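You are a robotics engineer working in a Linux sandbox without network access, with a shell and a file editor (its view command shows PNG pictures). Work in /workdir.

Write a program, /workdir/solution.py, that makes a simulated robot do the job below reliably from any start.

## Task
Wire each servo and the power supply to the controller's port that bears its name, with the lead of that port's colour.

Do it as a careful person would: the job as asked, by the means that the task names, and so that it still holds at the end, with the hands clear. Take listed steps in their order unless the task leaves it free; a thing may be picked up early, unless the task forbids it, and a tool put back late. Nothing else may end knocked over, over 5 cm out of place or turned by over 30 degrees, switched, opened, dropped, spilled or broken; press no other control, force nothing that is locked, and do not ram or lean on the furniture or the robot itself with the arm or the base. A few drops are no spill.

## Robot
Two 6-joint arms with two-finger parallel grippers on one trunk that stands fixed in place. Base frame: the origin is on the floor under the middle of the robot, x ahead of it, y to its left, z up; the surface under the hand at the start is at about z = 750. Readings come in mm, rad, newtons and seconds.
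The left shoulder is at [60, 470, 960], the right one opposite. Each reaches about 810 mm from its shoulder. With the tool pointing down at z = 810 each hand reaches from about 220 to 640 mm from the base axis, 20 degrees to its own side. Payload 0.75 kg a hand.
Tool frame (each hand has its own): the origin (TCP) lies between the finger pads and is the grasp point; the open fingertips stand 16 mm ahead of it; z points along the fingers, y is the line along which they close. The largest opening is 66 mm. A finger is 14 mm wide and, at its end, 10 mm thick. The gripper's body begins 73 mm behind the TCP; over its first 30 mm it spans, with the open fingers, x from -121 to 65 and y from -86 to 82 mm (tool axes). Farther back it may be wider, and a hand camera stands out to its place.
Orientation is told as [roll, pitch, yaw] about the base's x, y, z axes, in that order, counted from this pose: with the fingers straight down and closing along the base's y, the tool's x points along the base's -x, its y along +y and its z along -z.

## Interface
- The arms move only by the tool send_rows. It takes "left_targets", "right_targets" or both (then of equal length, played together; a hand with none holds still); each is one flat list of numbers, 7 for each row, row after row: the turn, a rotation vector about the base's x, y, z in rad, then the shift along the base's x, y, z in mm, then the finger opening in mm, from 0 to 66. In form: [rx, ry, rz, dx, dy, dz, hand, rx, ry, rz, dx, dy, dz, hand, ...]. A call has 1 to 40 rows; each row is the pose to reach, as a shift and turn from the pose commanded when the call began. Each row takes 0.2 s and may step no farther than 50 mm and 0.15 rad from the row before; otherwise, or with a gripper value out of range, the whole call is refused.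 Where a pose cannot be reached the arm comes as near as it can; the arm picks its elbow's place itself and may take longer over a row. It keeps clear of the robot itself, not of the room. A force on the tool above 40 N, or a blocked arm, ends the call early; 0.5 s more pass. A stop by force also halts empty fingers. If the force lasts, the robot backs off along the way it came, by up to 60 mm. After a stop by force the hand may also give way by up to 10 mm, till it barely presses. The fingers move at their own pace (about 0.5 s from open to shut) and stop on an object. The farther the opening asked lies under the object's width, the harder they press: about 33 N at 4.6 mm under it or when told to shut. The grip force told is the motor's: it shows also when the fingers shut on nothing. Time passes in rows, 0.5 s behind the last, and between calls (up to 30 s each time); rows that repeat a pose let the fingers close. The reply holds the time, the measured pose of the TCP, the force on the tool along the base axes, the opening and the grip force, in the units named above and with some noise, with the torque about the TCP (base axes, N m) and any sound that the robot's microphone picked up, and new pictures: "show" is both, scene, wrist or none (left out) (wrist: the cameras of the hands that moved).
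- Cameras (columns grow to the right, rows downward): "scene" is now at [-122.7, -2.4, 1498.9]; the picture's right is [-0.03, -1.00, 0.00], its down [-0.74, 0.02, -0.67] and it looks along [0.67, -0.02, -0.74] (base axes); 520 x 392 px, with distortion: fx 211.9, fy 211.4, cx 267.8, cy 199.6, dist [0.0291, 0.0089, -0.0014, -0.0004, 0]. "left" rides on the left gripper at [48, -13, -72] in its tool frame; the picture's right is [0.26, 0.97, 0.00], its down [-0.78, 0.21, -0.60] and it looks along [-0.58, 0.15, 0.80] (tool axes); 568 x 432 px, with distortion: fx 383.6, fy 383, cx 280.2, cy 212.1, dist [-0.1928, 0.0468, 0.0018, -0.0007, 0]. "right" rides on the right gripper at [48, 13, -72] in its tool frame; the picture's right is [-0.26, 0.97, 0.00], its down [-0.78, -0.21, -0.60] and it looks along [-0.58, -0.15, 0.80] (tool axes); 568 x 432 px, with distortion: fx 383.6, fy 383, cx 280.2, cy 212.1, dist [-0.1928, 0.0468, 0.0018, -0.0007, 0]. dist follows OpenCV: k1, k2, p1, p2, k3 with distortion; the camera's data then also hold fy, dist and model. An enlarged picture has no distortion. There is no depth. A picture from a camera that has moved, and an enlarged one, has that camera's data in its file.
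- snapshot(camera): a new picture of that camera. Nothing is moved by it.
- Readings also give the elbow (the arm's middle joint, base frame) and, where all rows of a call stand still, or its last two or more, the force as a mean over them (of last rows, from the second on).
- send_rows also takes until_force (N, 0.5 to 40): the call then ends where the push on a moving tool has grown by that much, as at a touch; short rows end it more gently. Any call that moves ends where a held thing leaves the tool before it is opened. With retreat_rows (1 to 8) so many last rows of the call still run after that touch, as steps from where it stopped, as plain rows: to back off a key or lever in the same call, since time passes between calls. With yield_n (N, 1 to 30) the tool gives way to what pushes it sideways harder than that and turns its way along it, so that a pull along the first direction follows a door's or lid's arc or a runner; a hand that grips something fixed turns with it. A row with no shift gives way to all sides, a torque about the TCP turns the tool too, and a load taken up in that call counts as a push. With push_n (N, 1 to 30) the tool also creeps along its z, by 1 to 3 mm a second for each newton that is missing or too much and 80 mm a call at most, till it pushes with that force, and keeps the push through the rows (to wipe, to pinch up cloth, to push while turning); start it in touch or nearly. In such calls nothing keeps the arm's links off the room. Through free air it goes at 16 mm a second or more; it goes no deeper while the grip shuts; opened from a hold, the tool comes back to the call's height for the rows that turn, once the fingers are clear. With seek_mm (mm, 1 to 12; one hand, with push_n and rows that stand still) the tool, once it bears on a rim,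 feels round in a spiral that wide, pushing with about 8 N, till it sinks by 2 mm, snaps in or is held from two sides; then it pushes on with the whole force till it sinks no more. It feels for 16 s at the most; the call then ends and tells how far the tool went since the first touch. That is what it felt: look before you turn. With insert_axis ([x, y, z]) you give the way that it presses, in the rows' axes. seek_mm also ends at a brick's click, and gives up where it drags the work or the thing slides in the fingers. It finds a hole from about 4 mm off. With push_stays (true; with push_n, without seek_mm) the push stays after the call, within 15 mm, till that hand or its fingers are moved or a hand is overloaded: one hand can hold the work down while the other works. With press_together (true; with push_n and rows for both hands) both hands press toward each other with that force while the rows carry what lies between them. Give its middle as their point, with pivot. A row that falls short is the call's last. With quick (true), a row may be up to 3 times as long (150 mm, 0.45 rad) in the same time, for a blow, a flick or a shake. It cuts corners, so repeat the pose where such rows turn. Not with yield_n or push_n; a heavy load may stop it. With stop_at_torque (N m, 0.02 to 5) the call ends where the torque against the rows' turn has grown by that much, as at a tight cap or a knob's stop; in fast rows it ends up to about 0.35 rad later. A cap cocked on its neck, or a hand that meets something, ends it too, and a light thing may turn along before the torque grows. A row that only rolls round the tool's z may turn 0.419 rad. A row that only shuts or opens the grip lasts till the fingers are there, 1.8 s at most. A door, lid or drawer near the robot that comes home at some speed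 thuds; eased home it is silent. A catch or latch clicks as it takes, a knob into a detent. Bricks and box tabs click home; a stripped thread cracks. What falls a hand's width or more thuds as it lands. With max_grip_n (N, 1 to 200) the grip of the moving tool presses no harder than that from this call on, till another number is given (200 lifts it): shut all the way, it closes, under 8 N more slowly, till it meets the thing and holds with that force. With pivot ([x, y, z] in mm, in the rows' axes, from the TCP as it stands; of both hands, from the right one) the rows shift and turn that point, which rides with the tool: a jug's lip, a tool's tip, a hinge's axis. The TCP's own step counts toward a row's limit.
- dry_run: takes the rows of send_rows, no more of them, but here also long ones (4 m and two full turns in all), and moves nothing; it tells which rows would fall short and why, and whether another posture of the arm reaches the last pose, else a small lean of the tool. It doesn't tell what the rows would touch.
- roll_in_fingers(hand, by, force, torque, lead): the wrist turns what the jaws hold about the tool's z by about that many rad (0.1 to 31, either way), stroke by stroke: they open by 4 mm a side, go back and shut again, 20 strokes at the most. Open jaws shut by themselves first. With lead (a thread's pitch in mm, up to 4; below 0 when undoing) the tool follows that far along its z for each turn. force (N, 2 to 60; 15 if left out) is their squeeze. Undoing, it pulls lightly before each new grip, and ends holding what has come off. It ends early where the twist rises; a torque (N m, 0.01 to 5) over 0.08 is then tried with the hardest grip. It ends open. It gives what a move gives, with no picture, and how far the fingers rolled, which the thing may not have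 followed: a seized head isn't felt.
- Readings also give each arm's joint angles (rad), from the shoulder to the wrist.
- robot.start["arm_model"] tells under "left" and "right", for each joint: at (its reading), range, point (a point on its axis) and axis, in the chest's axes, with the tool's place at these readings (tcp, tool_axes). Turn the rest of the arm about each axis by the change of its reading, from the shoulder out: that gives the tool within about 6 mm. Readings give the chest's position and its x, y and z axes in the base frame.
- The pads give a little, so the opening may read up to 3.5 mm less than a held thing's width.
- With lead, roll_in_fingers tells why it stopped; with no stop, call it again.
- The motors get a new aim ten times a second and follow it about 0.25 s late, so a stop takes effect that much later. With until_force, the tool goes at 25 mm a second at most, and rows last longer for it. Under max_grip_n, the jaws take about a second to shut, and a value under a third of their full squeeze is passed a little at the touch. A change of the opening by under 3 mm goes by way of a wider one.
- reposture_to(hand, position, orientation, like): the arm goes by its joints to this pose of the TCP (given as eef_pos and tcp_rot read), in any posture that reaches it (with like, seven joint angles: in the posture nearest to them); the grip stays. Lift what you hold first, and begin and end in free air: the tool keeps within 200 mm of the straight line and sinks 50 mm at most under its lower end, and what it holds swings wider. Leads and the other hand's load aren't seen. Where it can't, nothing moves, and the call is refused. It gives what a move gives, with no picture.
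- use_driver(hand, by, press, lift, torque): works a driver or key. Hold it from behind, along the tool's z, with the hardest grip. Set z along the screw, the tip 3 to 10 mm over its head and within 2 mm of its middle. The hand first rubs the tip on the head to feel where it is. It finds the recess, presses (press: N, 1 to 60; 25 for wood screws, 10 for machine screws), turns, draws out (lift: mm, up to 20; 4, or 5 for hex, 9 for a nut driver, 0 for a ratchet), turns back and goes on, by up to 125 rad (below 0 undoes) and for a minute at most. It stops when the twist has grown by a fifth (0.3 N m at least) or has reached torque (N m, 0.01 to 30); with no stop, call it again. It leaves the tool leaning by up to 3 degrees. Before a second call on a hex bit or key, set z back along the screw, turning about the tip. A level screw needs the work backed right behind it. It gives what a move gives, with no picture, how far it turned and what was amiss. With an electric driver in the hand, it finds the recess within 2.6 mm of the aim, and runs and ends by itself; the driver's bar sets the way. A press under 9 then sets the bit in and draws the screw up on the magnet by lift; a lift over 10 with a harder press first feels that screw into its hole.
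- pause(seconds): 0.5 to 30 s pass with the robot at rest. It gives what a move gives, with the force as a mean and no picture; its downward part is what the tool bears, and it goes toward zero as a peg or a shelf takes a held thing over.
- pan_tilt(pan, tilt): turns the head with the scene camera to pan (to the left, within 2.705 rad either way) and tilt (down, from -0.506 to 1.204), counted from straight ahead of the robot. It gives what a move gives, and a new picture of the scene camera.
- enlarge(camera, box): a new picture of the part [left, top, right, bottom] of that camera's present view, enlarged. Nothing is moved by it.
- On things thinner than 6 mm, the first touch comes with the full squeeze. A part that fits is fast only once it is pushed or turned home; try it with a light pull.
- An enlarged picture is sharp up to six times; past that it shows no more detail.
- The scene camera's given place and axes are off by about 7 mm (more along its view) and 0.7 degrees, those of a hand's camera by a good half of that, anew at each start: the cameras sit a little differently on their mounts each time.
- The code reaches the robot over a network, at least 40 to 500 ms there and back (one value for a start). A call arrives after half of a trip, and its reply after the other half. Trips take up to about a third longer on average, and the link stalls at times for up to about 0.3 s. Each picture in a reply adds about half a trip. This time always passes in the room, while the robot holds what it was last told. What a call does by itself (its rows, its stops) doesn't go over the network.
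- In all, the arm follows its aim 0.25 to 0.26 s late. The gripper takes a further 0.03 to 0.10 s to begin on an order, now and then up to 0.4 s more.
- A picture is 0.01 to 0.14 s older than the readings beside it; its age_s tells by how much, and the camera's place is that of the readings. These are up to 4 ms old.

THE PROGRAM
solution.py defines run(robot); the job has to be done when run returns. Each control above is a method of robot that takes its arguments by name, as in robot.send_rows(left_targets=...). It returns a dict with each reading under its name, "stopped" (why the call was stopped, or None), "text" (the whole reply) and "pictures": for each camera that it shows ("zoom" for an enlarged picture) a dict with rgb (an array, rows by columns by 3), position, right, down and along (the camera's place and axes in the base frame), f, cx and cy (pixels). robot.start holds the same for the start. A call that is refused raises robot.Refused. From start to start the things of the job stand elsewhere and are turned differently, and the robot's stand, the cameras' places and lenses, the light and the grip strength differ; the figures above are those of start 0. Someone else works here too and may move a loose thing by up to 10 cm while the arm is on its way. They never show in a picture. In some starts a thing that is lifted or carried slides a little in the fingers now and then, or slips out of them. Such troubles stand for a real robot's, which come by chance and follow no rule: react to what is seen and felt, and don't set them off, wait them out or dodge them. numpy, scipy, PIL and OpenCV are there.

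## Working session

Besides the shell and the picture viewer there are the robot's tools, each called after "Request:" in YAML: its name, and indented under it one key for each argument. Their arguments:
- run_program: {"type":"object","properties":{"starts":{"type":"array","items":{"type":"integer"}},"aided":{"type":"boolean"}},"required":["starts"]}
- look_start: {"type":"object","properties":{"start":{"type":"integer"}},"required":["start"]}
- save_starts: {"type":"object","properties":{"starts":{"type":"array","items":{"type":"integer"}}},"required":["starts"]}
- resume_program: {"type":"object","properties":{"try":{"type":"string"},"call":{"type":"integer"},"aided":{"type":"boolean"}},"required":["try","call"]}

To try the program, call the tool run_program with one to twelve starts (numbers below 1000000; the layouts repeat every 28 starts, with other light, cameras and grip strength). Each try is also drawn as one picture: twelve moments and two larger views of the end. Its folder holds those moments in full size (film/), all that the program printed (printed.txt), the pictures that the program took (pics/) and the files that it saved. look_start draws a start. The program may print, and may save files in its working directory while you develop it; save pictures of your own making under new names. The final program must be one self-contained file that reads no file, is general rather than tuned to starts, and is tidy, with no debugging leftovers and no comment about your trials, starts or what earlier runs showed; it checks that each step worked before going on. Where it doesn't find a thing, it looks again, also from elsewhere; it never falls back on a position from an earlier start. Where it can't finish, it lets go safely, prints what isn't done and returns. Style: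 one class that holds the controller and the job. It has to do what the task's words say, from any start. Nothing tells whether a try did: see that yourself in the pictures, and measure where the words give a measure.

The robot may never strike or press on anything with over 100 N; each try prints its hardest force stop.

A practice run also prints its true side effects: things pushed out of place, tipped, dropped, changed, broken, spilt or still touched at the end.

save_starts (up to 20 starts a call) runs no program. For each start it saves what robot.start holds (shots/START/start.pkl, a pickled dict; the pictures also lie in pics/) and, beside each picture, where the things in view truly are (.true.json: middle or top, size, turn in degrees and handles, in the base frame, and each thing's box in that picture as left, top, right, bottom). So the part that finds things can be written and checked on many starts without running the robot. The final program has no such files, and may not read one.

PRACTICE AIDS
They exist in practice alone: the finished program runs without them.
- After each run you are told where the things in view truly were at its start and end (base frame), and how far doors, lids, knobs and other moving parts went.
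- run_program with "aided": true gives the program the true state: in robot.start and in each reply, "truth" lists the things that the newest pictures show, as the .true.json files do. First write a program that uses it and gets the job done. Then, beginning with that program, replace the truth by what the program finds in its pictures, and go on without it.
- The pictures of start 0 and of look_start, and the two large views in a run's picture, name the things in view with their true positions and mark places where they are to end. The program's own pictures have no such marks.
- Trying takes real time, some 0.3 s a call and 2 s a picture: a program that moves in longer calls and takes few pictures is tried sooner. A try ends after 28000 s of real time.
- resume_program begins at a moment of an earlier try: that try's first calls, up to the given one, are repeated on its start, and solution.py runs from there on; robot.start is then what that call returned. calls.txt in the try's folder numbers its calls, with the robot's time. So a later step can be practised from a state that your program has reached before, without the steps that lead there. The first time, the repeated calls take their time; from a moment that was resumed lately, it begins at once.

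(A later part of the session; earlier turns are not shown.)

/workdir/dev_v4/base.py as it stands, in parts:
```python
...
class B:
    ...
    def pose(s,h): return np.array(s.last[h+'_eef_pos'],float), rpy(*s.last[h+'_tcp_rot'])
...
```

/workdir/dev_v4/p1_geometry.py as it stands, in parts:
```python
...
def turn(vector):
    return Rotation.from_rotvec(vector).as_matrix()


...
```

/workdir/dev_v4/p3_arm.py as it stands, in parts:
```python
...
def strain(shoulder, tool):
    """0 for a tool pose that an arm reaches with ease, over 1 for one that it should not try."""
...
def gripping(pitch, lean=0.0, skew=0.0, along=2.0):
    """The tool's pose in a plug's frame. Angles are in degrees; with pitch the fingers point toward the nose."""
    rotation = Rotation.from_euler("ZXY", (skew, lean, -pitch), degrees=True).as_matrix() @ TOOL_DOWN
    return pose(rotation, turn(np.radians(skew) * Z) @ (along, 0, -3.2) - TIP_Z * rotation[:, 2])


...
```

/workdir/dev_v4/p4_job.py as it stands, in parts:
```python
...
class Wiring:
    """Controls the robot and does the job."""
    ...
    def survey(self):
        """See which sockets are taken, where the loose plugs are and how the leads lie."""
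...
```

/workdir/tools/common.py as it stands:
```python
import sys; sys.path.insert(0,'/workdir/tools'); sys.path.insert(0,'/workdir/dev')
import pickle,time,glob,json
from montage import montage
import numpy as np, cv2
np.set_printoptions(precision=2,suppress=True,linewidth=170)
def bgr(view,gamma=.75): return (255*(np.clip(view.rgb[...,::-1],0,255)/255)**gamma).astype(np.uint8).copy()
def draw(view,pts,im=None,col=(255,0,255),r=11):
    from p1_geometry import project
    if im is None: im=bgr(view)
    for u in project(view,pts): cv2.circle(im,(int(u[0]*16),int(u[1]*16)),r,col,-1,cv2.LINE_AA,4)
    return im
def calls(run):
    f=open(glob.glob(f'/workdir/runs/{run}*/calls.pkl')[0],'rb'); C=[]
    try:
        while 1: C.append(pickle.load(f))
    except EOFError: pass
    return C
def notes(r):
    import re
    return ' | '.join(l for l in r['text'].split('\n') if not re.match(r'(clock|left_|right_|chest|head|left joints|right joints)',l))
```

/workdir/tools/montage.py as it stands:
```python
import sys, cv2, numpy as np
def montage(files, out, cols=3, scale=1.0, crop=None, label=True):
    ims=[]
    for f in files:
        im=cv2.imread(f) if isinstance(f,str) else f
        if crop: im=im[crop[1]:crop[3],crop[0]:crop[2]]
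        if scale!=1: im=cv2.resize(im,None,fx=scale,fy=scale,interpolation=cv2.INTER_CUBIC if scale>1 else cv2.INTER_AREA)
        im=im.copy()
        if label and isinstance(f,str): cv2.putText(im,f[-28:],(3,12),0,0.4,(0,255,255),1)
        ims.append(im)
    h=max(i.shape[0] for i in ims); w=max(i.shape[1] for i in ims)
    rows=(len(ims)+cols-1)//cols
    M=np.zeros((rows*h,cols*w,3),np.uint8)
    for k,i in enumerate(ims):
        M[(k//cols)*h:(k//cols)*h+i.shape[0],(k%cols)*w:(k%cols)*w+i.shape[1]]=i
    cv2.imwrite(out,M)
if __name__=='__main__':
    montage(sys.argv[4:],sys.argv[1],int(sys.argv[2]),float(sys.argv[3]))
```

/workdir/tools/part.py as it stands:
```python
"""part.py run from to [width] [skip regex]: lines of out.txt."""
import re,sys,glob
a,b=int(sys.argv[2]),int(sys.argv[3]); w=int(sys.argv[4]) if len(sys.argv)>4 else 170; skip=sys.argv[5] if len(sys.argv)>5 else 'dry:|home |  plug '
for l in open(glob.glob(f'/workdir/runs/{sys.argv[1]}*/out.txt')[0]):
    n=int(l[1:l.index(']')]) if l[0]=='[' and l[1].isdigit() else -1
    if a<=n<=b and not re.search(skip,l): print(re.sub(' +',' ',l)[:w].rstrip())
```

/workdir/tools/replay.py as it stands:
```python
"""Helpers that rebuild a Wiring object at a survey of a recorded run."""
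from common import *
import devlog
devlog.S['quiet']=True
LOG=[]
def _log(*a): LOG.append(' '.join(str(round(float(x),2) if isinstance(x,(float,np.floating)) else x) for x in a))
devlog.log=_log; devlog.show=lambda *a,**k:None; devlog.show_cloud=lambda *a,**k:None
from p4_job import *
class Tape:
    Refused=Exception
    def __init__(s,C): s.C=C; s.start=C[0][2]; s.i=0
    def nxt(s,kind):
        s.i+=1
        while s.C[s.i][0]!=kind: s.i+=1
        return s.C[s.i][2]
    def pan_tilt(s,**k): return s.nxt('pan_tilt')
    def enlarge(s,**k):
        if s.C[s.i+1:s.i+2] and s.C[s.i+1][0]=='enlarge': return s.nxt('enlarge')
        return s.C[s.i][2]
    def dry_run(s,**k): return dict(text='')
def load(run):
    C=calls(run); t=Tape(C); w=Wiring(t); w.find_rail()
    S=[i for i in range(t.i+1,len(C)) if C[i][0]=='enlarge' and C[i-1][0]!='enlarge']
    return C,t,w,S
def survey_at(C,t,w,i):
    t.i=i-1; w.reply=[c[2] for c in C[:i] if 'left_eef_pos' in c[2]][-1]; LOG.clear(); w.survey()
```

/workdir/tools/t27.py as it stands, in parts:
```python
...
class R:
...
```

View /workdir/view/m.png

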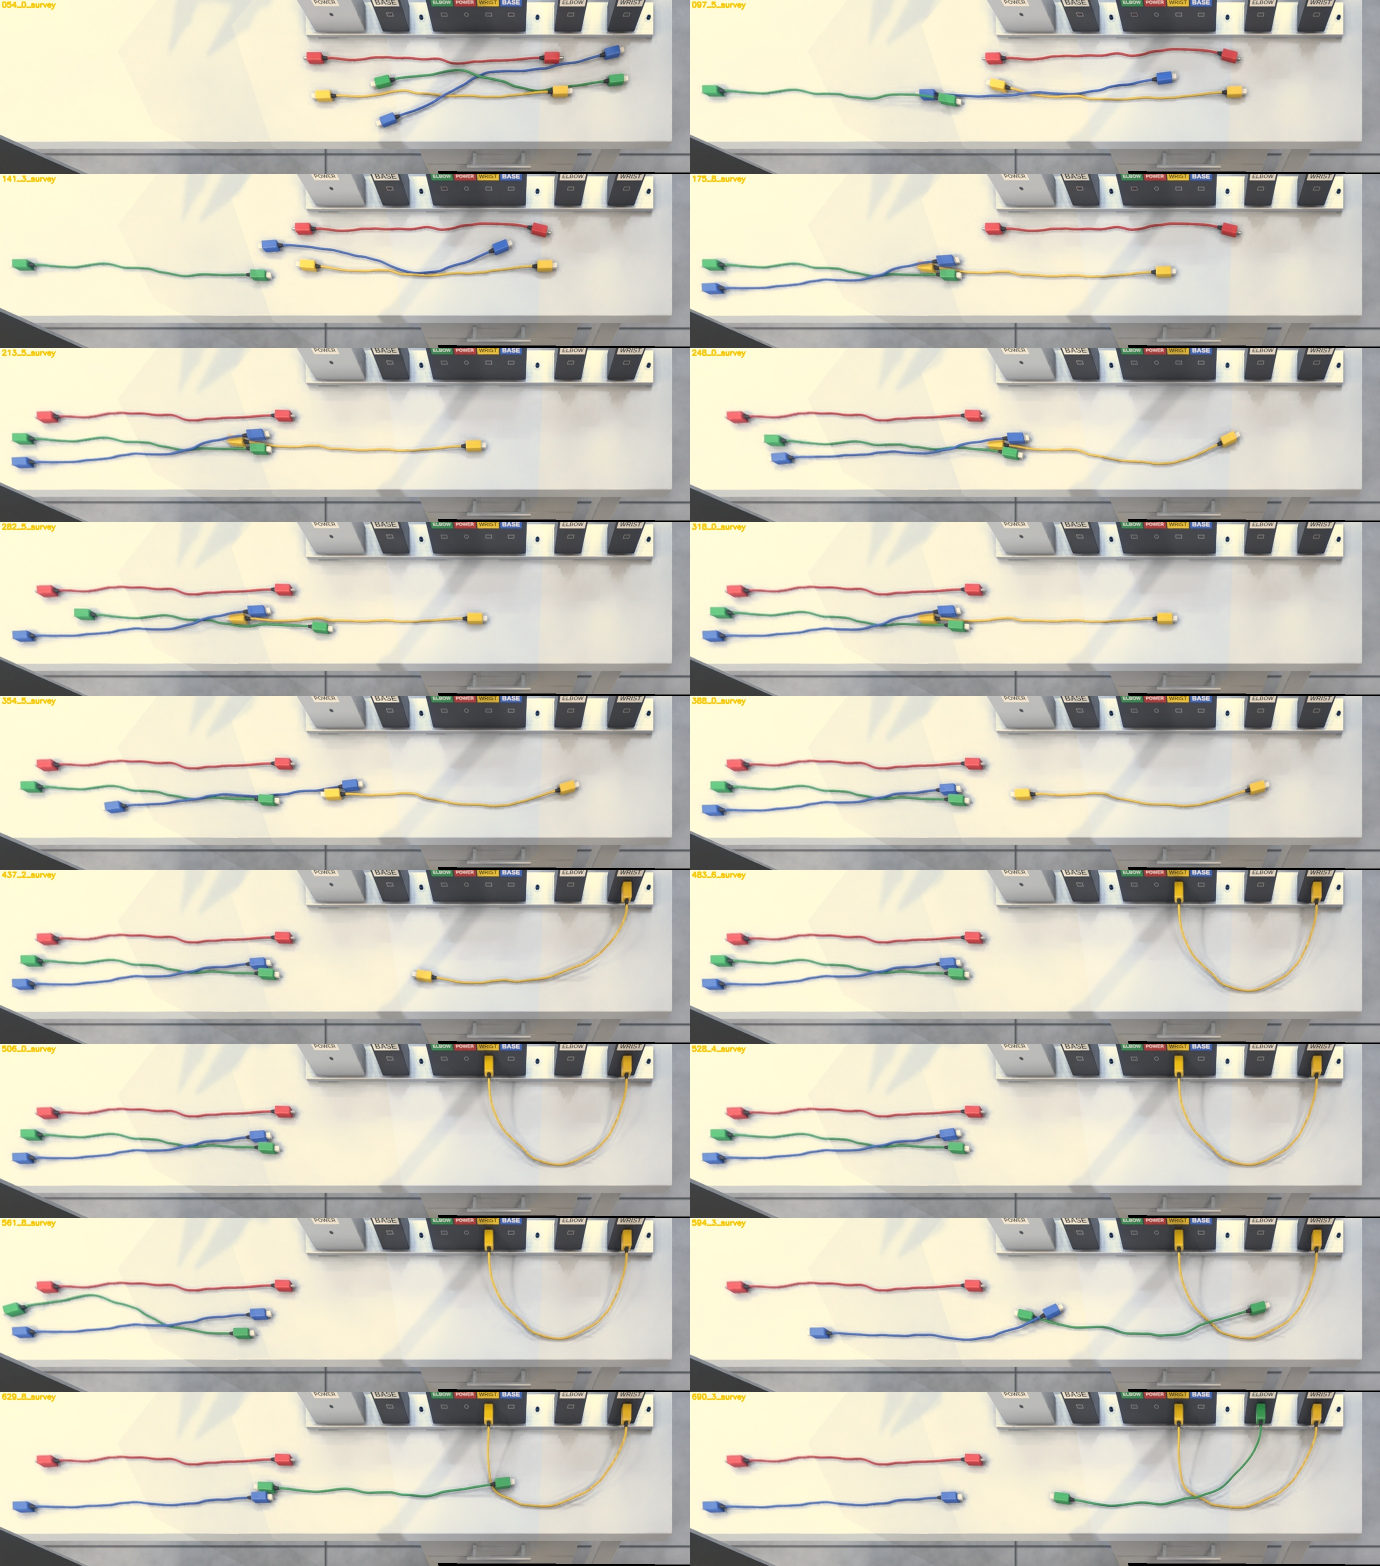

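```bash
cd /workdir/tools && cat > seq.py <<'E'
"""seq.py out n cols scale run...: the first n surveys of each run."""
from common import *
n,cols,sc=int(sys.argv[2]),int(sys.argv[3]),float(sys.argv[4]); ims=[]
for run in sys.argv[5:]:
    F=sorted(glob.glob(f'/workdir/runs/{run}*/dbg/*survey.jpg'),key=lambda f:int(f.split('/')[-1].split('_')[0]))
    for k in range(n):
        im=cv2.imread(F[min(k,len(F)-1)])[40:330]; cv2.putText(im,run[-4:]+' '+F[min(k,len(F)-1)].split('/')[-1][:3],(10,30),0,1,(200,0,200),2); ims.append(im)
montage(ims,f'/workdir/view/{sys.argv[1]}.png',cols,sc)
E
python3 seq.py m 6 3 0.45 021_start7015 021_start7000 021_start7010 021_start7014 021_start7021 021_start7008 021_start7012; python3 sum.py 021_start7010 021_start7014 021_start7021 021_start7008 021_start7012 021_start7023 021_start7025| cut -c1-200 | grep -v "^\[[0-9]*\] conn [LR] [^!=]* snap$"
```

```text
== 021_start7010 All leads are plugged in. steps 15 failed 4 short: [-0.0, -0.1, -0.2, -0.1, -0.2, -0.2, -0.1, -0.0]
[56] move L b-182,235>165 (22,0,0,1) 3.1 lay[-160. 905. 8.5] [ 0. 0. 90.] [78]<heard: thud  stopped in row 19 (left hand): the held thing left the to> [78]!! a plug slipped out of the fingers
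[89] move L b-163,452>165 (22,0,0,1) 3.1 lay[-160. 905. 8.5] [ 0. 0. 90.]
[125] move L g-88,176>63 (0,0,0,1) 3.9 lay[-115. 860. 8.5] [ 0. 0. 90.]
[160] move L r-43,272>275 (11,-8,0,1) 4.0 lay[-70. 905. 8.5] [-0.1 0. 90. ] [188]!! the hand did not get where it was sent lay[-70. 905. 8.5] [-0.1 0. 90. ] [196]!! in recover the hand did not get whe
[208] conn R y-71,-22>-280 (18,8,45,0) 3.8 w=30.9 [224]!! the fingers did not shut squarely on the yellow plug
[239] move R y-76,-22>-280 (-12,8,0,1) 4.3 => conn R (13,8,30,0) 4.0 snap HIDDEN green
[312] conn L y-110,139>-21 (33,-8,0,-3) 2.9 => conn R (33,0,0,1) 1.7 snap
[365] move L g-130,84>-175 (33,0,-15,0) 4.8 lay[-100. -130. 8.5] [ 0. 0. -75.]
[492] move L b-164,437>-63 (33,0,0,1) 4.3 lay[ -85. -115. 8.5] [ 0. 0. -45.] [512]!! the hand did not get where it was sent lay[ -85. -115. 8.5] [ 0. 0. -45.] [517]!! in recover the hand did not get w
[528] conn R b-84,-131>-63 (18,0,0,1) 0.6 => conn R (23,0,0,1) 1.5 snap
== 021_start7014 All leads are plugged in. steps 18 failed 0 short: [-0.2, -0.1, -0.1, -0.1, -0.1, -0.2, -0.1, 0.1]
[56] move L b-102,285>165 (22,0,0,1) 3.2 lay[-160. 905. 8.5] [ 0. 0. 90.] HIDDEN blue
[90] move L r-62,293>275 (11,-8,0,1) 4.3 lay[-70. 860. 8.5] [ 0.1 0. 90. ] HIDDEN blue
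[126] move L y-80,415>-21 (22,0,0,1,hi) 4.1 => move L (22,8,0,6) 4.4 lay[-115. 905. 8.5] [ 0. 0. 90.] HIDDEN yellow HIDDEN blue
[160] conn R g-55,-336>-175 (18,8,15,0) 1.1 snap HIDDEN yellow HIDDEN blue
[208] conn L g-77,118>63 (18,0,0,1) 0.0 snap HIDDEN yellow HIDDEN blue
[254] move L y-137,444>-280 (22,0,0,1,hi) 5.4 => drag L (15,0,0,'pinch') 6.1[58.8 93.   0. ] w=2.8 HIDDEN yellow HIDDEN blue
[304] move L y-77,530>-280 (33,0,0,1) 5.6 lay[-130. -235. 8.5] [ 0. 0. -90.] HIDDEN blue
[343] move L r-55,642>275 (11,0,0,1) 3.4 lay[-70. 860. 8.5] [ 0.1 0. 90. ] HIDDEN blue
[383] move R y-187,-44>-280 (-12,-8,15,0) 7.2 w=16.0 lay[-115. -250. 8.5] [ 0. 0. -60.] [405]<heard: pop> HIDDEN blue
[424] move L y-145,202>-21 (22,0,0,1) 3.3 lay[-115. 905. 8.5] [ 0. 0. 90.] HIDDEN yellow HIDDEN blue
[459] conn L g-69,-24>63 (18,0,0,1) 0.0 snap HIDDEN yellow HIDDEN blue
[505] move L y-124,437>-280 (22,0,0,1) 7.6 lay[-100. -130. 8.5] [ 0. 0. -45.] HIDDEN blue
[540] conn R y-102,-130>-280 (18,0,0,1) 0.3 snap HIDDEN blue
[592] conn L y-152,104>-21 (18,0,0,1) 0.5 => conn L (18,8,0,1) 0.6 snap HIDDEN blue
[724] conn L r-87,389>21 (18,0,0,1) 0.1 => conn L (23,0,0,1) 0.1 snap
== 021_start7021 All leads are plugged in. steps 16 failed 2 short: [-0.2, -0.1, 0.1, 0.6, -0.3, -0.1, 0.1, -0.2]
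[58] move L b-143,265>165 (22,0,0,1) 3.1 lay[-160. 905. 8.5] [ 0. 0. 90.]
[93] move L g-76,157>63 (11,0,-15,0) 3.6 lay[-115. 905. 8.5] [ 0. 0. 90.]
[132] move L r-28,239>275 (33,-8,-45,0,hi) 7.3 => move L (11,-16,0,1) 5.1 w=16.0 lay[-70. 905. 8.5] [10.8 0. 90. ]
[178] drag R y-26,-31>-280 (30,0,50,'pinch') 7.3[-129.2   76.3    0. ] w=3.2
[210] conn R y-73,-10>-280 (18,0,15,0) 0.8 [227]!! the yellow plug sits badly in the fingers lay[-85. -55. 8.5] [ 0. 0. -45.]
[348] move L g-117,440>-175 (33,0,0,1) 4.4 lay[-160. -25. 8.5] [ 0. 0. -90.]
[485] move L b-167,439>-63 (33,0,0,1) 4.4 lay[-130. -10. 8.5] [ 0. 0. -60.]
[623] move L r-75,440>21 (33,0,0,1) 4.0 lay[-130. -100. 8.5] [ 0. 0. -60.] [650]!! the hand did not get where it was sent lay[-130. -100. 8.5] [ 0. 0. -60.]
[670] conn R r-127,-101>21 (33,0,0,1) 0.8 => conn R (28,0,0,1) 0.9 snap
== 021_start7008 All leads are plugged in. steps 14 failed 2 short: [-0.0, -0.3, -0.1, -0.1, -0.0, 0.1, -0.0, 0.0]
[54] move L y-152,342>-21 (22,0,0,1) 3.1 lay[-160. 905. 8.5] [ 0. 0. 90.]
[86] move L b-51,383>165 (0,0,30,0) 4.5 => move L (0,0,15,0) 3.9 lay[-115. 905. 8.5] [ 0. 0. 90.]
[127] move L r-68,431>275 (22,0,0,1) 3.1 lay[-70. 905. 8.5] [ 0.1 0. 90. ]
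[251] move L y-152,331>-280 (33,0,0,1) 5.4 lay[-100. -70. 8.5] [ 0. 0. -75.]
[287] conn R y-100,-70>-280 (13,0,0,1) 0.5 => conn R (13,0,0,-3) 0.5 snap
[386] conn R b-128,78>-63 (18,8,45,0) 3.6 [402]!! the blue plug sits badly in the fingers lay[ -70. -115. 8.5] [ 0. 0. -45.]
[508] move L r-66,442>21 (33,0,0,1) 5.0 lay[-130. -100. 8.5] [ -0.2 -0. -60. ] [531]!! the hand did not get where it was sent lay[-130. -100. 8.5] [ -0.2 -0. -60. ] [536]!! in recover the hand did not
[547] conn R r-128,-113>21 (28,0,0,1) 0.8 => conn R (33,0,0,1) 0.7 snap
== 021_start7012 All leads are plugged in. steps 17 failed 1 short: [-0.1, -0.2, -0.2, 0.9, -0.3, -0.3, 0.1, -0.4]
[58] move L y-101,262>-21 (11,0,0,1) 3.2 lay[-115. 905. 8.5] [ 0. 0. 90.]
[96] move L b-167,200>165 (11,0,0,1) 3.2 lay[-160. 905. 8.5] [ 0. 0. 90.]
[132] move L r-46,334>275 (11,-8,0,1) 3.8 lay[-70. 905. 8.5] [ 0.2 0. 90. ]
[217] conn R g-121,215>63 (33,0,0,-3) 1.7 [226]!! the hand did not get where it was sent
[236] conn R g-121,215>63 (33,0,0,-3) 2.7 => conn R (33,0,0,-7) 2.9 [267]nolearn snap
[290] rese R g-17,63>63 (33,0,0,1) 0.6
[324] move L y-101,437>-280 (33,0,0,1) 4.4 lay[-115. -10. 8.5] [ 0. 0. -60.]
[460] move L b-162,437>-63 (33,0,0,1) 4.4 lay[-160. 50. 8.5] [ 0. 0. -90.]
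[600] move L r-65,438>21 (33,0,0,1) 4.4 lay[-70. 95. 8.5] [ -0.3 0. -15. ]
[739] rese R g-16,63>63 (33,0,0,-3) 1.8
== 021_start7023 All leads are plugged in. steps 14 failed 1 short: [-0.2, -0.2, -0.3, -0.3, -0.4, -0.1, -0.0, -0.2]
 [34]fingers0.73 [37]nolearn [45]fingers0.39
[76] move L g-121,176>63 (33,0,0,1) 4.0 lay[-115. 905. 8.5] [ 0. 0. 90.]
[120] move L b-139,467>165 (33,0,0,1) 3.4 => move L (33,-8,0,1) 4.3 lay[-160. 905. 8.5] [ 0. 0. 90.]
[157] drag L r-52,281>275 (0,0,0,'pinch') 5.5[-53.8 -11.4   0. ] w=2.4
[191] move L r-92,286>275 (33,0,0,1) 4.2 lay[-70. 860. 8.5] [-0.2 0. 90. ]
[223] move L y-171,-8>-280 (33,0,0,1) 4.8 lay[-100. -205. 8.5] [ 0. 0. -60.]
[352] move L g-124,432>-175 (33,0,0,1) 4.8 => move L (22,0,0,1) 4.6 lay[-115. -190. 8.5] [ 0. 0. -60.] [376]!! the hand did not get where it was sent lay[-115. -190. 8.5] [ 0. 0. -60.]
== 021_start7025 All leads are plugged in. steps 14 failed 0 short: [1.0, -0.1, 0.1, -0.1, -0.1, 0.2, -0.0, -0.2]
[54] move L g-45,172>63 (11,-8,0,1) 3.8 lay[-115. 905. 8.5] [ 0. 0. 90.] HIDDEN green
[98] move L b-174,196>165 (11,8,0,1) 3.8 lay[-160. 905. 8.5] [ 0. 0. 90.] HIDDEN green HIDDEN blue
[133] move L r-92,469>275 (22,0,0,1,hi) 4.0 => move L (22,16,0,1) 4.9 w=16.2 lay[-70. 905. 8.5] [-0.5 0. 90. ] HIDDEN red HIDDEN green HIDDEN blue
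[173] move R y-139,10>-280 (-12,0,0,1) 4.2 lay[-115. -115. 8.5] [ 0. 0. -75.] HIDDEN red HIDDEN green HIDDEN blue
[216] drag L g-117,743>63 (0,0,0,'pinch') 4.1[ -4.4 -34.7   0. ] => move L (11,0,0,1) 3.2 lay[-115. 905. 8.5] [ 0. 0. 90.] HIDDEN red HIDDEN green HIDDEN blue
[258] conn R y-122,-6>-280 (13,8,45,0) 3.7 snap HIDDEN red HIDDEN green HIDDEN blue
[307] conn L y-154,106>-21 (18,8,0,1) 0.6 => conn L (18,0,0,1) 0.5 snap HIDDEN red HIDDEN green HIDDEN blue
[362] move L g-115,430>-176 (33,0,0,1) 4.3 lay[ -85. -190. 8.5] [ 0. 0. -45.] HIDDEN red HIDDEN blue
[403] conn R g-86,-189>-176 (18,0,0,1) 0.0 snap HIDDEN red HIDDEN blue
[452] conn L g-133,214>63 (18,0,0,1) 0.0 snap HIDDEN red HIDDEN blue
[499] conn L b-160,438>-63 (18,0,-15,0) 0.4 snap HIDDEN red
[544] conn L b-168,320>165 (18,8,0,1) 0.9 snap HIDDEN red
```

View /workdir/view/m.png

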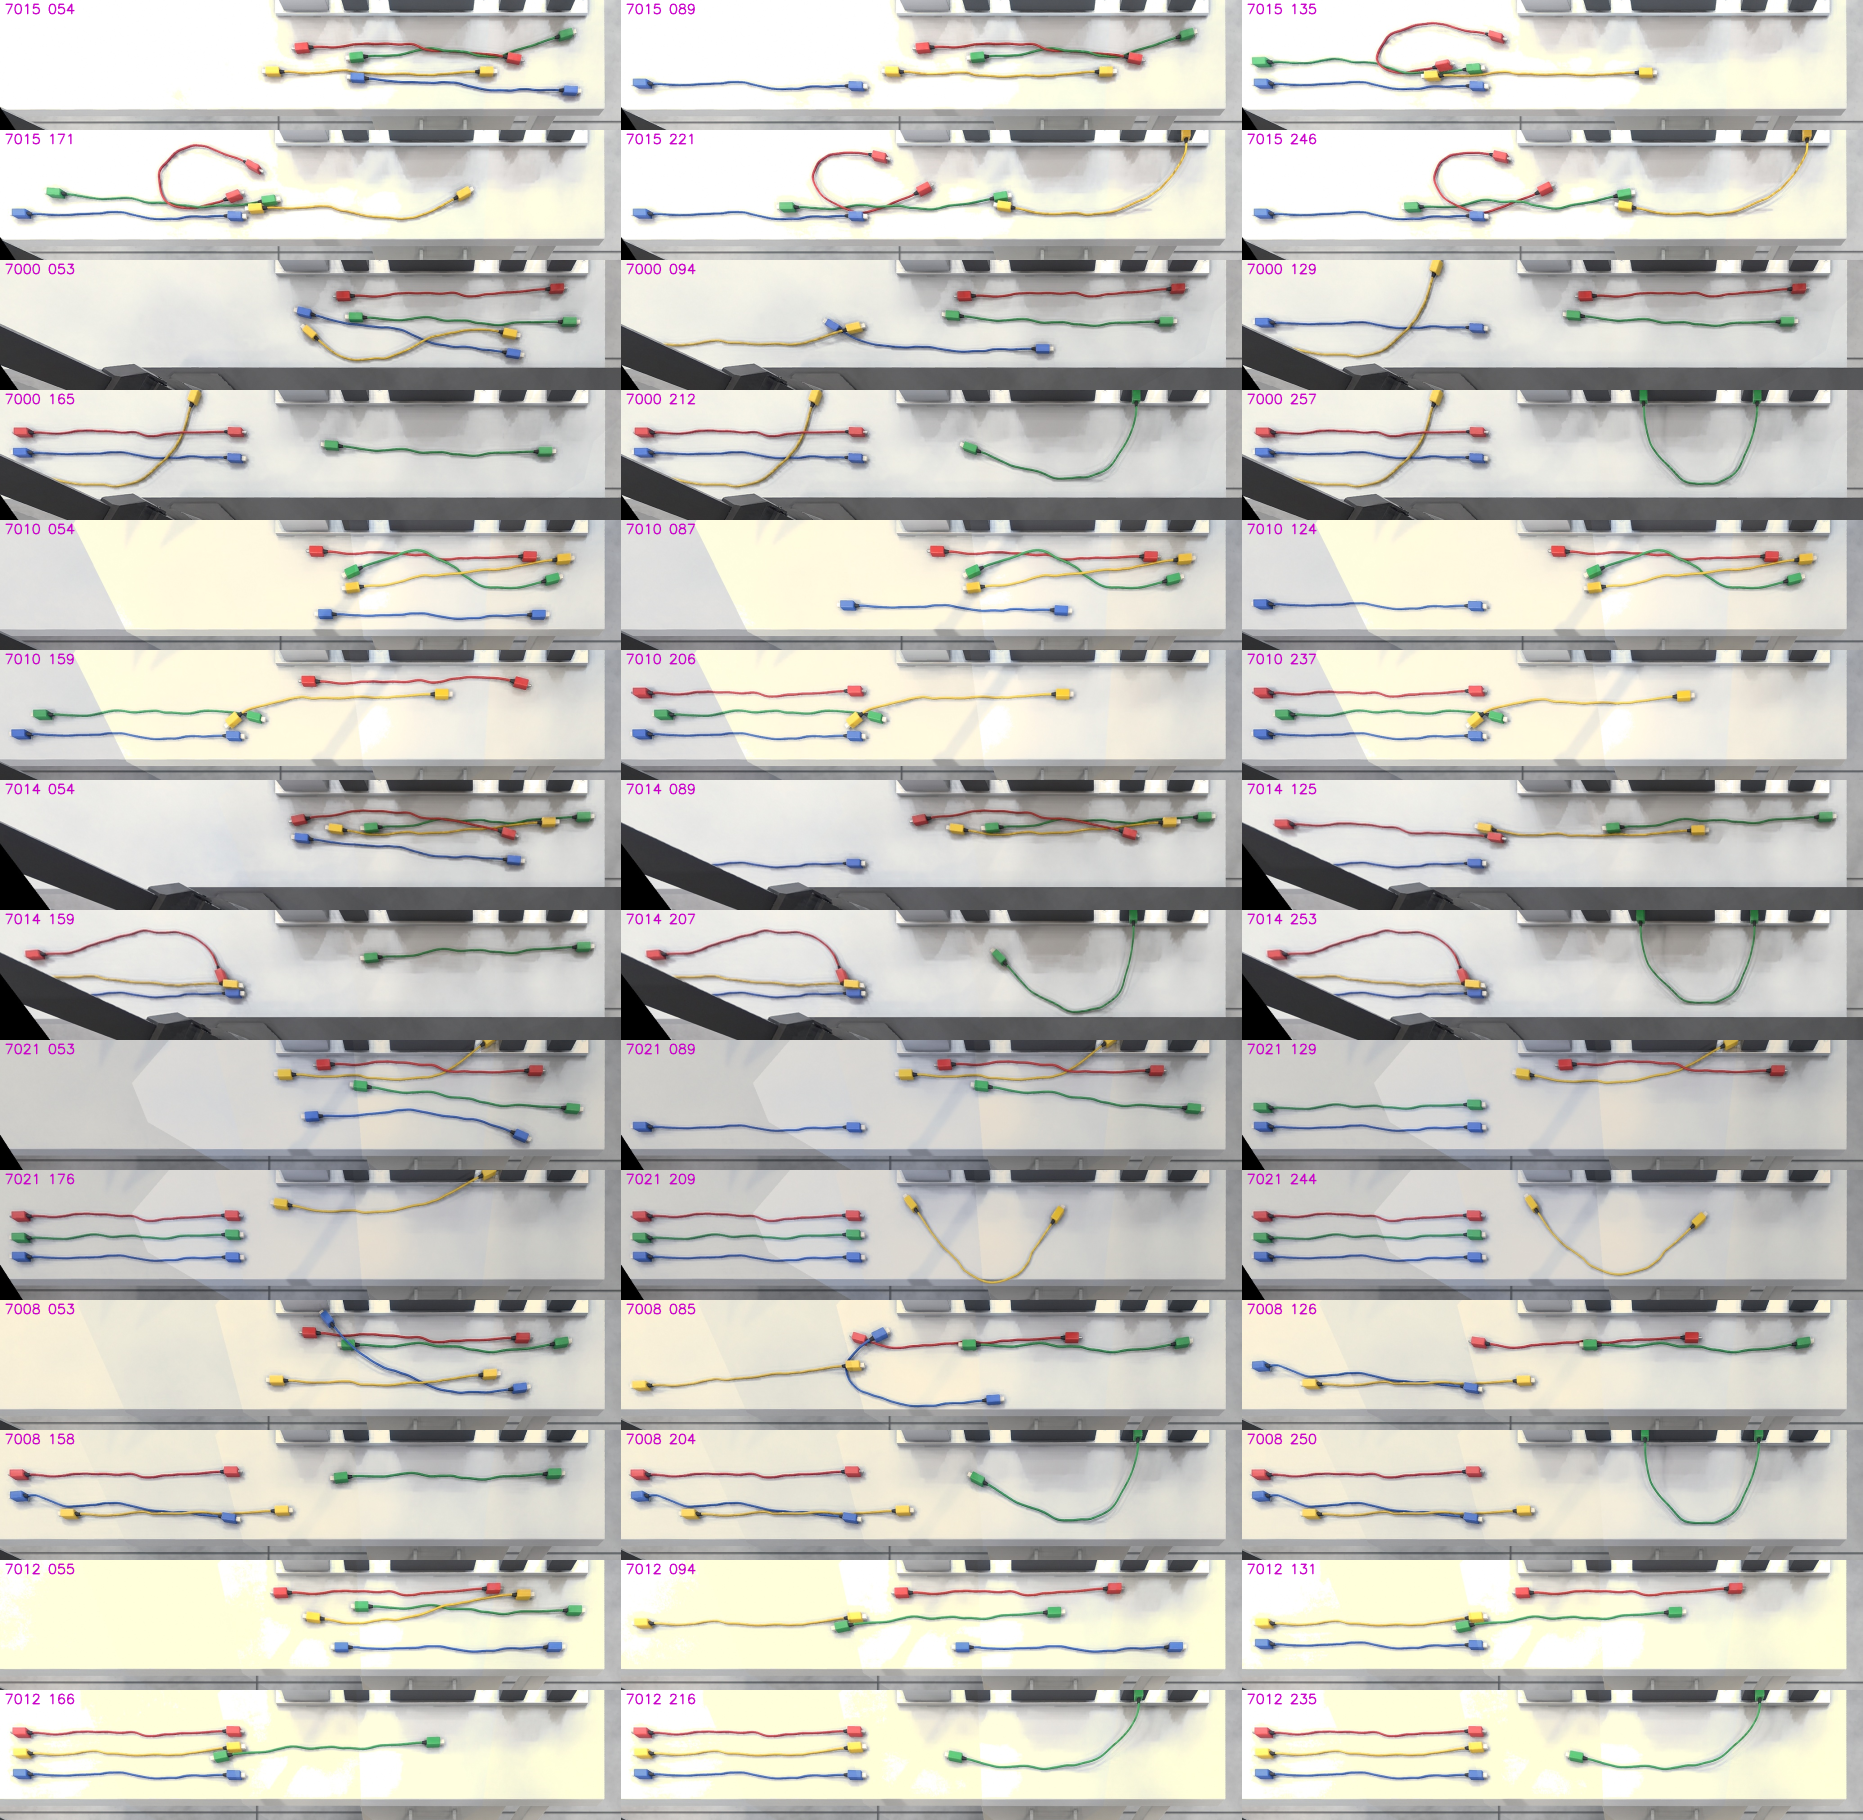

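```bash
cd /workdir/tools && for a in "021_start7010 500 517" "021_start7010 178 196" "021_start7001 490 498" "021_start7015 229 236" "021_start7012 220 226" "021_start7000 272 299"; do echo "== $a"; python3 part.py $a 150 'home |  plug |held|see |option' | head -16; done
```

```text
== 021_start7010 500 517
[502] go left [-164.1 442.8 17.2] n 0 miss [ 0.2 -0. 0.1 0. 0.4 -0.9] F [2.2, 0.9, 2.0]
[503] closed 15.4 before [-0. 0. 13.3] [-0.3 33.1 0.1]
[504] go left [-163.6 458.7 42.8] n 0 miss [ 0.1 -1. 0.4 7. 4.4 7.9] F [-0.3, 0.1, -5.1]
[507] lay down at [ -85. -115. 8.5] [ 0. 0. -45.] tool [ -90.4 -109.8 19.2] 5.29
[507] route [(-163, 439, 110), (-163, 382, 110), (-163, 326, 110), (-163, 270, 110), (-163, 213, 110), (-163, 157, 110), (-163, 100, 110), (-163, 44,
[511] go left [ -90.4 -109.8 88.7] n 2 miss [ 0.2 0.1 0. 0.2 1.2 -1. ] F [8.2, -14.3, -3.2]
[512] go left [ -90.4 -109.8 34.2] n 0 miss [ 2. 1.1 -0.1 -1.1 3.3 -24.5] F [0.9, -0.2, 2.1]
[512] TROUBLE the hand did not get where it was sent
[513] go left [ -89.2 -113.1 58.7] n 0 miss [ 0. -0. 0. 0. -0.1 0.4] F [0.7, -1.9, 2.1]
[514] lay down at [ -85. -115. 8.5] [ 0. 0. -45.] tool [ -90.4 -109.8 19.2] 1.94
[514] route [(-89, -112, 88), (-90, -112, 88)] [0.4 0.3 0.3 0.3 0.4]
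[516] go left [ -90.4 -109.8 88.7] n 0 miss [-0.5 -0.1 -0. -1. 1.5 -1. ] F [-0.1, -0.8, -4.6]
[517] go left [ -90.4 -109.8 34.2] n 0 miss [ 2.1 1.2 0.2 -2.7 4.3 -26.5] F [0.5, -1.5, 1.8]
[517] TROUBLE in recover the hand did not get where it was sent
== 021_start7010 178 196
[178] go left [-50.3 265.5 48.2] n 1 miss [-0.3 -0.4 0.1 1.7 -0.3 1.1] F [0.9, 1.1, -3.8]
[181] lay down at [-70. 905. 8.5] [-0.1 0. 90. ] tool [-69.9 904.3 21.1] 4.72
[181] route [(-55, 280, 112), (-55, 339, 112), (-69, 397, 112), (-71, 456, 112), (-71, 515, 112), (-71, 574, 112), (-71, 632, 112), (-71, 691, 110), (
[183] go left [-69.9 904.3 36.6] n 0 miss [ 0.3 -0.1 -0.1 -1.6 -0.5 0.5] F [-8.2, -8.4, 1.5]
[186] go left [-69.9 904.3 36.1] n 2 miss [ 0. -0.1 -0. 0.8 -0.9 3.9] F [1.0, 2.6, -3.3]
[188] go left [-69.9 904.3 21.1] n 1 miss [-0.6 0.6 -0.2 -1.6 -1.4 -8.6] F [-3.4, -3.6, 0.6]
[188] TROUBLE the hand did not get where it was sent
[189] go left [-68.3 905.8 29.7] n 0 miss [ 0. 0. 0. -0. 0.1 0.1] F [-3.8, -2.5, 0.6]
[190] lay down at [-70. 905. 8.5] [-0.1 0. 90. ] tool [-69.9 904.3 21.1] 1.6
[190] route [(-75, 905, 36), (-69, 905, 36)] [0.1 0.1 0.1 0.2 0.2]
[192] go left [-69.9 904.3 36.6] n 0 miss [ 0.4 -0.4 -0.2 1.1 1.9 5.5] F [-3.8, -3.0, -0.7]
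[194] go left [-69.9 904.3 36.1] n 1 miss [-0.1 0.1 0.1 -1.2 -0.5 0.6] F [2.5, 3.2, -2.1]
[196] go left [-69.9 904.3 21.1] n 1 miss [-0.6 0.5 -0.1 -1.3 -1.1 -7. ] F [-1.0, -1.0, 2.3]
[196] TROUBLE in recover the hand did not get where it was sent
== 021_start7001 490 498
[491] go left [-137.9 444.3 71.3] n 1 miss [ 0. -0.1 0.2 0.1 -0.6 1.2] F [5.6, 2.3, -3.0]
[491] DO move_plug left green [-139.5 417.7 5.9] -> -175.2 (22, 0, 0, 1, False) 4.63
[493] run_up left [-138.9 428.3 31.4] gain 1 miss [-0.2 -0.1 0.1 0.1 0.3 -0.3] F [0.2, 0.4, 2.1]
[496] go left [-139.5 423.2 17.7] n 0 miss [ 0.2 0.8 -0.4 -2. -5.1 -10.8] F [-12.5, 3.6, 36.4]
[496] TROUBLE the hand did not get where it was sent
[497] NOTE: stopped in row 1 (left hand): the force on the tool passed its limit at 46 N (the readings are from after the stop); [4.2, -0.8, 4.6]
== 021_start7015 229 236
[230] go right [-151. 65.4 65.6] n 2 miss [ 0.5 -0.3 -0.3 2.1 1. 3.5] F [1.6, 4.2, -3.9]
[230] DO connect right yellow [-144.3 108.1 6.7] -> -21.0 (33, 0, 0, -3, False) 2.32
[232] run_up right [-147.4 88.5 29.5] gain 1 miss [-0.2 0.3 -0.2 -0.7 0.4 -1.1] F [-5.3, -8.6, 1.5]
[236] go right [-146.1 96.4 17.4] n 1 miss [-0.9 0.6 0.3 -3.3 -3.7 -9.5] F [-4.1, -8.8, 12.4]
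[236] TROUBLE the hand did not get where it was sent
== 021_start7012 220 226
[220] go right [-129.4 172.7 65.5] n 1 miss [ 0.2 -0.2 -0.5 1.6 1.2 3.5] F [-3.5, -5.1, 1.3]
[225] go right [-140. 182.3 145. ] n 0 miss [ 0.6 1.1 0.1 -0.6 -1.4 -2.2] F [0.5, 1.3, -2.9]
[226] go right [-140. 182.3 65.5] n 0 miss [ -1.9 1.2 -0.1 0.2 -3.5 -25.3] F [0.3, 0.0, 3.0]
[226] TROUBLE the hand did not get where it was sent
== 021_start7000 272 299
[272] go left [ -7.1 539.3 41.6] n 0 miss [-0. -0.5 0. -1.4 2.2 5.9] F [3.6, 1.8, -5.0]
[275] dry: left hand would fall short: row 1, 2 (row 1: joint 4, 6 at its end (1 is at the shoulder); short by 357.0 mm and 0.035 rad; another posture
[276] dry: left hand would fall short: row 1, 2 (row 1: joint 4, 6 at its end (1 is at the shoulder); short by 351.0 mm and 0.052 rad; another posture
[277] dry: left hand would fall short: row 1, 2 (row 1: joint 4, 6 at its end (1 is at the shoulder); short by 344.0 mm and 0.035 rad; another posture
[278] dry: left hand would fall short: row 1, 2 (row 1: joint 4, 6 at its end (1 is at the shoulder); short by 338.0 mm and 0.035 rad; another posture
[279] dry: left hand would fall short: row 1, 2 (row 1: joint 4, 6 at its end (1 is at the shoulder); short by 330.0 mm and 0.035 rad; another posture
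[280] dry: left hand would fall short: row 1, 2 (row 1: joint 4, 6 at its end (1 is at the shoulder); short by 325.0 mm and 0.035 rad; another posture
[281] dry: left hand would fall short: row 1, 2 (row 1: joint 4, 6 at its end (1 is at the shoulder); short by 316.0 mm and 0.035 rad; another posture
[282] dry: left hand would fall short: row 1, 2 (row 1: joint 4, 6 at its end (1 is at the shoulder); short by 311.0 mm and 0.035 rad; another posture
[283] dry: left hand would fall short: row 1, 2 (row 1: joint 4, 6 at its end (1 is at the shoulder); short by 371.0 mm and 0.035 rad; another posture
[284] dry: left hand would fall short: row 1, 2 (row 1: joint 4, 6 at its end (1 is at the shoulder); short by 366.0 mm and 0.035 rad; another posture
[285] dry: left hand would fall short: row 1, 2 (row 1: joint 4, 6 at its end (1 is at the shoulder); short by 297.0 mm and 0.035 rad; another posture
[286] dry: left hand would fall short: row 1 (row 1: the arm can't take that pose from this posture; short by 288.0 mm and 0.087 rad; another posture
[286] TROUBLE there is no place to lay the yellow plug
[287] go left [-60. 537. 35.9] n 0 miss [ 0.1 0.2 0.3 -0.5 -1.7 -3.1] F [4.0, 1.9, -4.1]
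[288] dry: left hand would fall short: row 1, 2 (row 1: joint 4, 6 at its end (1 is at the shoulder); short by 370.0 mm and 0.07 rad; another posture
```

```bash
cd /workdir/tools && cat > /tmp/d.py <<'E'
exec(open('t27.py').read().split("first=sys.argv")[0])
H=490
for fx,fy in [(423,-40),(423,110),(473,10),(523,-90),(523,10),(523,110)]:
    w=Wiring(R()); w.rail=pose(None,(fx,fy,750))
    for x in (-160,-60):
        row=[]
        for y,z in ((120,H),(180,H),(240,H),(300,H),(480,H),(570,400),(650,320),(750,220)):
            best=[]
            for canc in (0,1):
                opts=[]
                for lean,pitch in product(range(0,61,10),(-11,0,11,22)):
                    l=np.radians(lean); P=pose(turn(canc*l*Z)@turn(-l*Y)@turn(np.pi/2*Z),(x,y,z)); t=P@gripping(pitch)
                    opts.append((round(max(.5,w.strain('left',t)),1),lean,abs(pitch-11),pitch))
                s,l,_,p=min(opts); best.append(f'{l}/{p}'+(f'!{s}' if s>.5 else ''))
            row.append(f'{y}:'+'|'.join(best))
        print(fx,fy,x,*row)
E
python3 - < /tmp/d.py
```

```text
423 -40 -160 120:40/-11|20/-11!1.8 180:30/-11|20/-11!1.0 240:20/-11|10/-11!0.7 300:10/-11|20/-11 480:20/0|20/-11 570:0/11|0/11 650:0/11|0/11 750:0/11|0/11
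423 -40 -60 120:50/-11|30/-11!2.3 180:40/-11|30/-11!1.5 240:30/-11|30/-11!0.7 300:20/-11|20/-11 480:20/11|20/0 570:0/11|0/11 650:0/11|0/11 750:0/11|0/11
423 110 -160 120:20/-11|10/-11!0.6 180:20/-11|20/-11 240:20/0|20/-11 300:20/0|20/-11 480:10/22|20/11 570:0/11|0/11 650:0/11|0/11 750:0/11|0/11
423 110 -60 120:20/-11|30/-11 180:20/0|20/-11 240:20/0|20/-11 300:20/11|20/0 480:10/22|20/11 570:0/11|0/11 650:0/11|0/11 750:0/11|0/11
473 10 -160 120:30/-11|20/-11!1.3 180:20/-11|20/-11!0.6 240:20/-11|20/-11 300:20/0|20/-11 480:20/11|20/0 570:0/11|0/11 650:0/11|0/11 750:0/11|0/11
473 10 -60 120:50/-11|30/-11!2.0 180:40/0|40/-11!1.2 240:30/-11|30/-11!0.6 300:20/-11|20/-11 480:20/11|20/11 570:0/11|0/11 650:0/11|0/11 750:0/11|0/11
523 -90 -160 120:60/-11|20/-11!3.1 180:50/-11|20/-11!2.2 240:40/-11|30/-11!1.3 300:30/0|30/-11!0.6 480:20/11|20/0 570:0/11|0/11 650:0/11|0/11 750:0/11|0/11
523 -90 -60 120:60/-11!1.2|30/-11!3.9 180:60/-11|30/-11!3.0 240:50/-11|30/-11!2.2 300:40/-11|40/-11!1.4 480:30/11|30/-11 570:10/11|10/11 650:0/11|0/11 750:0/11|0/11
523 10 -160 120:40/-11|30/-11!1.6 180:30/-11|30/-11!0.8 240:20/-11|20/-11 300:20/0|20/-11 480:20/11|20/11 570:0/11|0/11 650:0/11|0/11 750:0/11|0/11
523 10 -60 120:50/-11|30/-11!2.5 180:40/-11|40/-11!1.7 240:40/0|50/-11!0.9 300:30/-11|40/-11 480:30/11|30/0 570:0/22|0/22 650:0/11|0/11 750:0/11|0/11
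523 110 -160 120:20/-11|30/-11 180:20/0|20/-11 240:20/0|20/-11 300:20/11|20/0 480:10/22|20/11 570:0/11|0/11 650:0/11|0/11 750:0/11|0/11
523 110 -60 120:40/-11|40/-11!1.2 180:30/-11|40/-11 240:30/0|30/-11 300:30/11|30/-11 480:30/11|30/0 570:10/11|10/22 650:0/22|0/22 750:0/22|0/22
```

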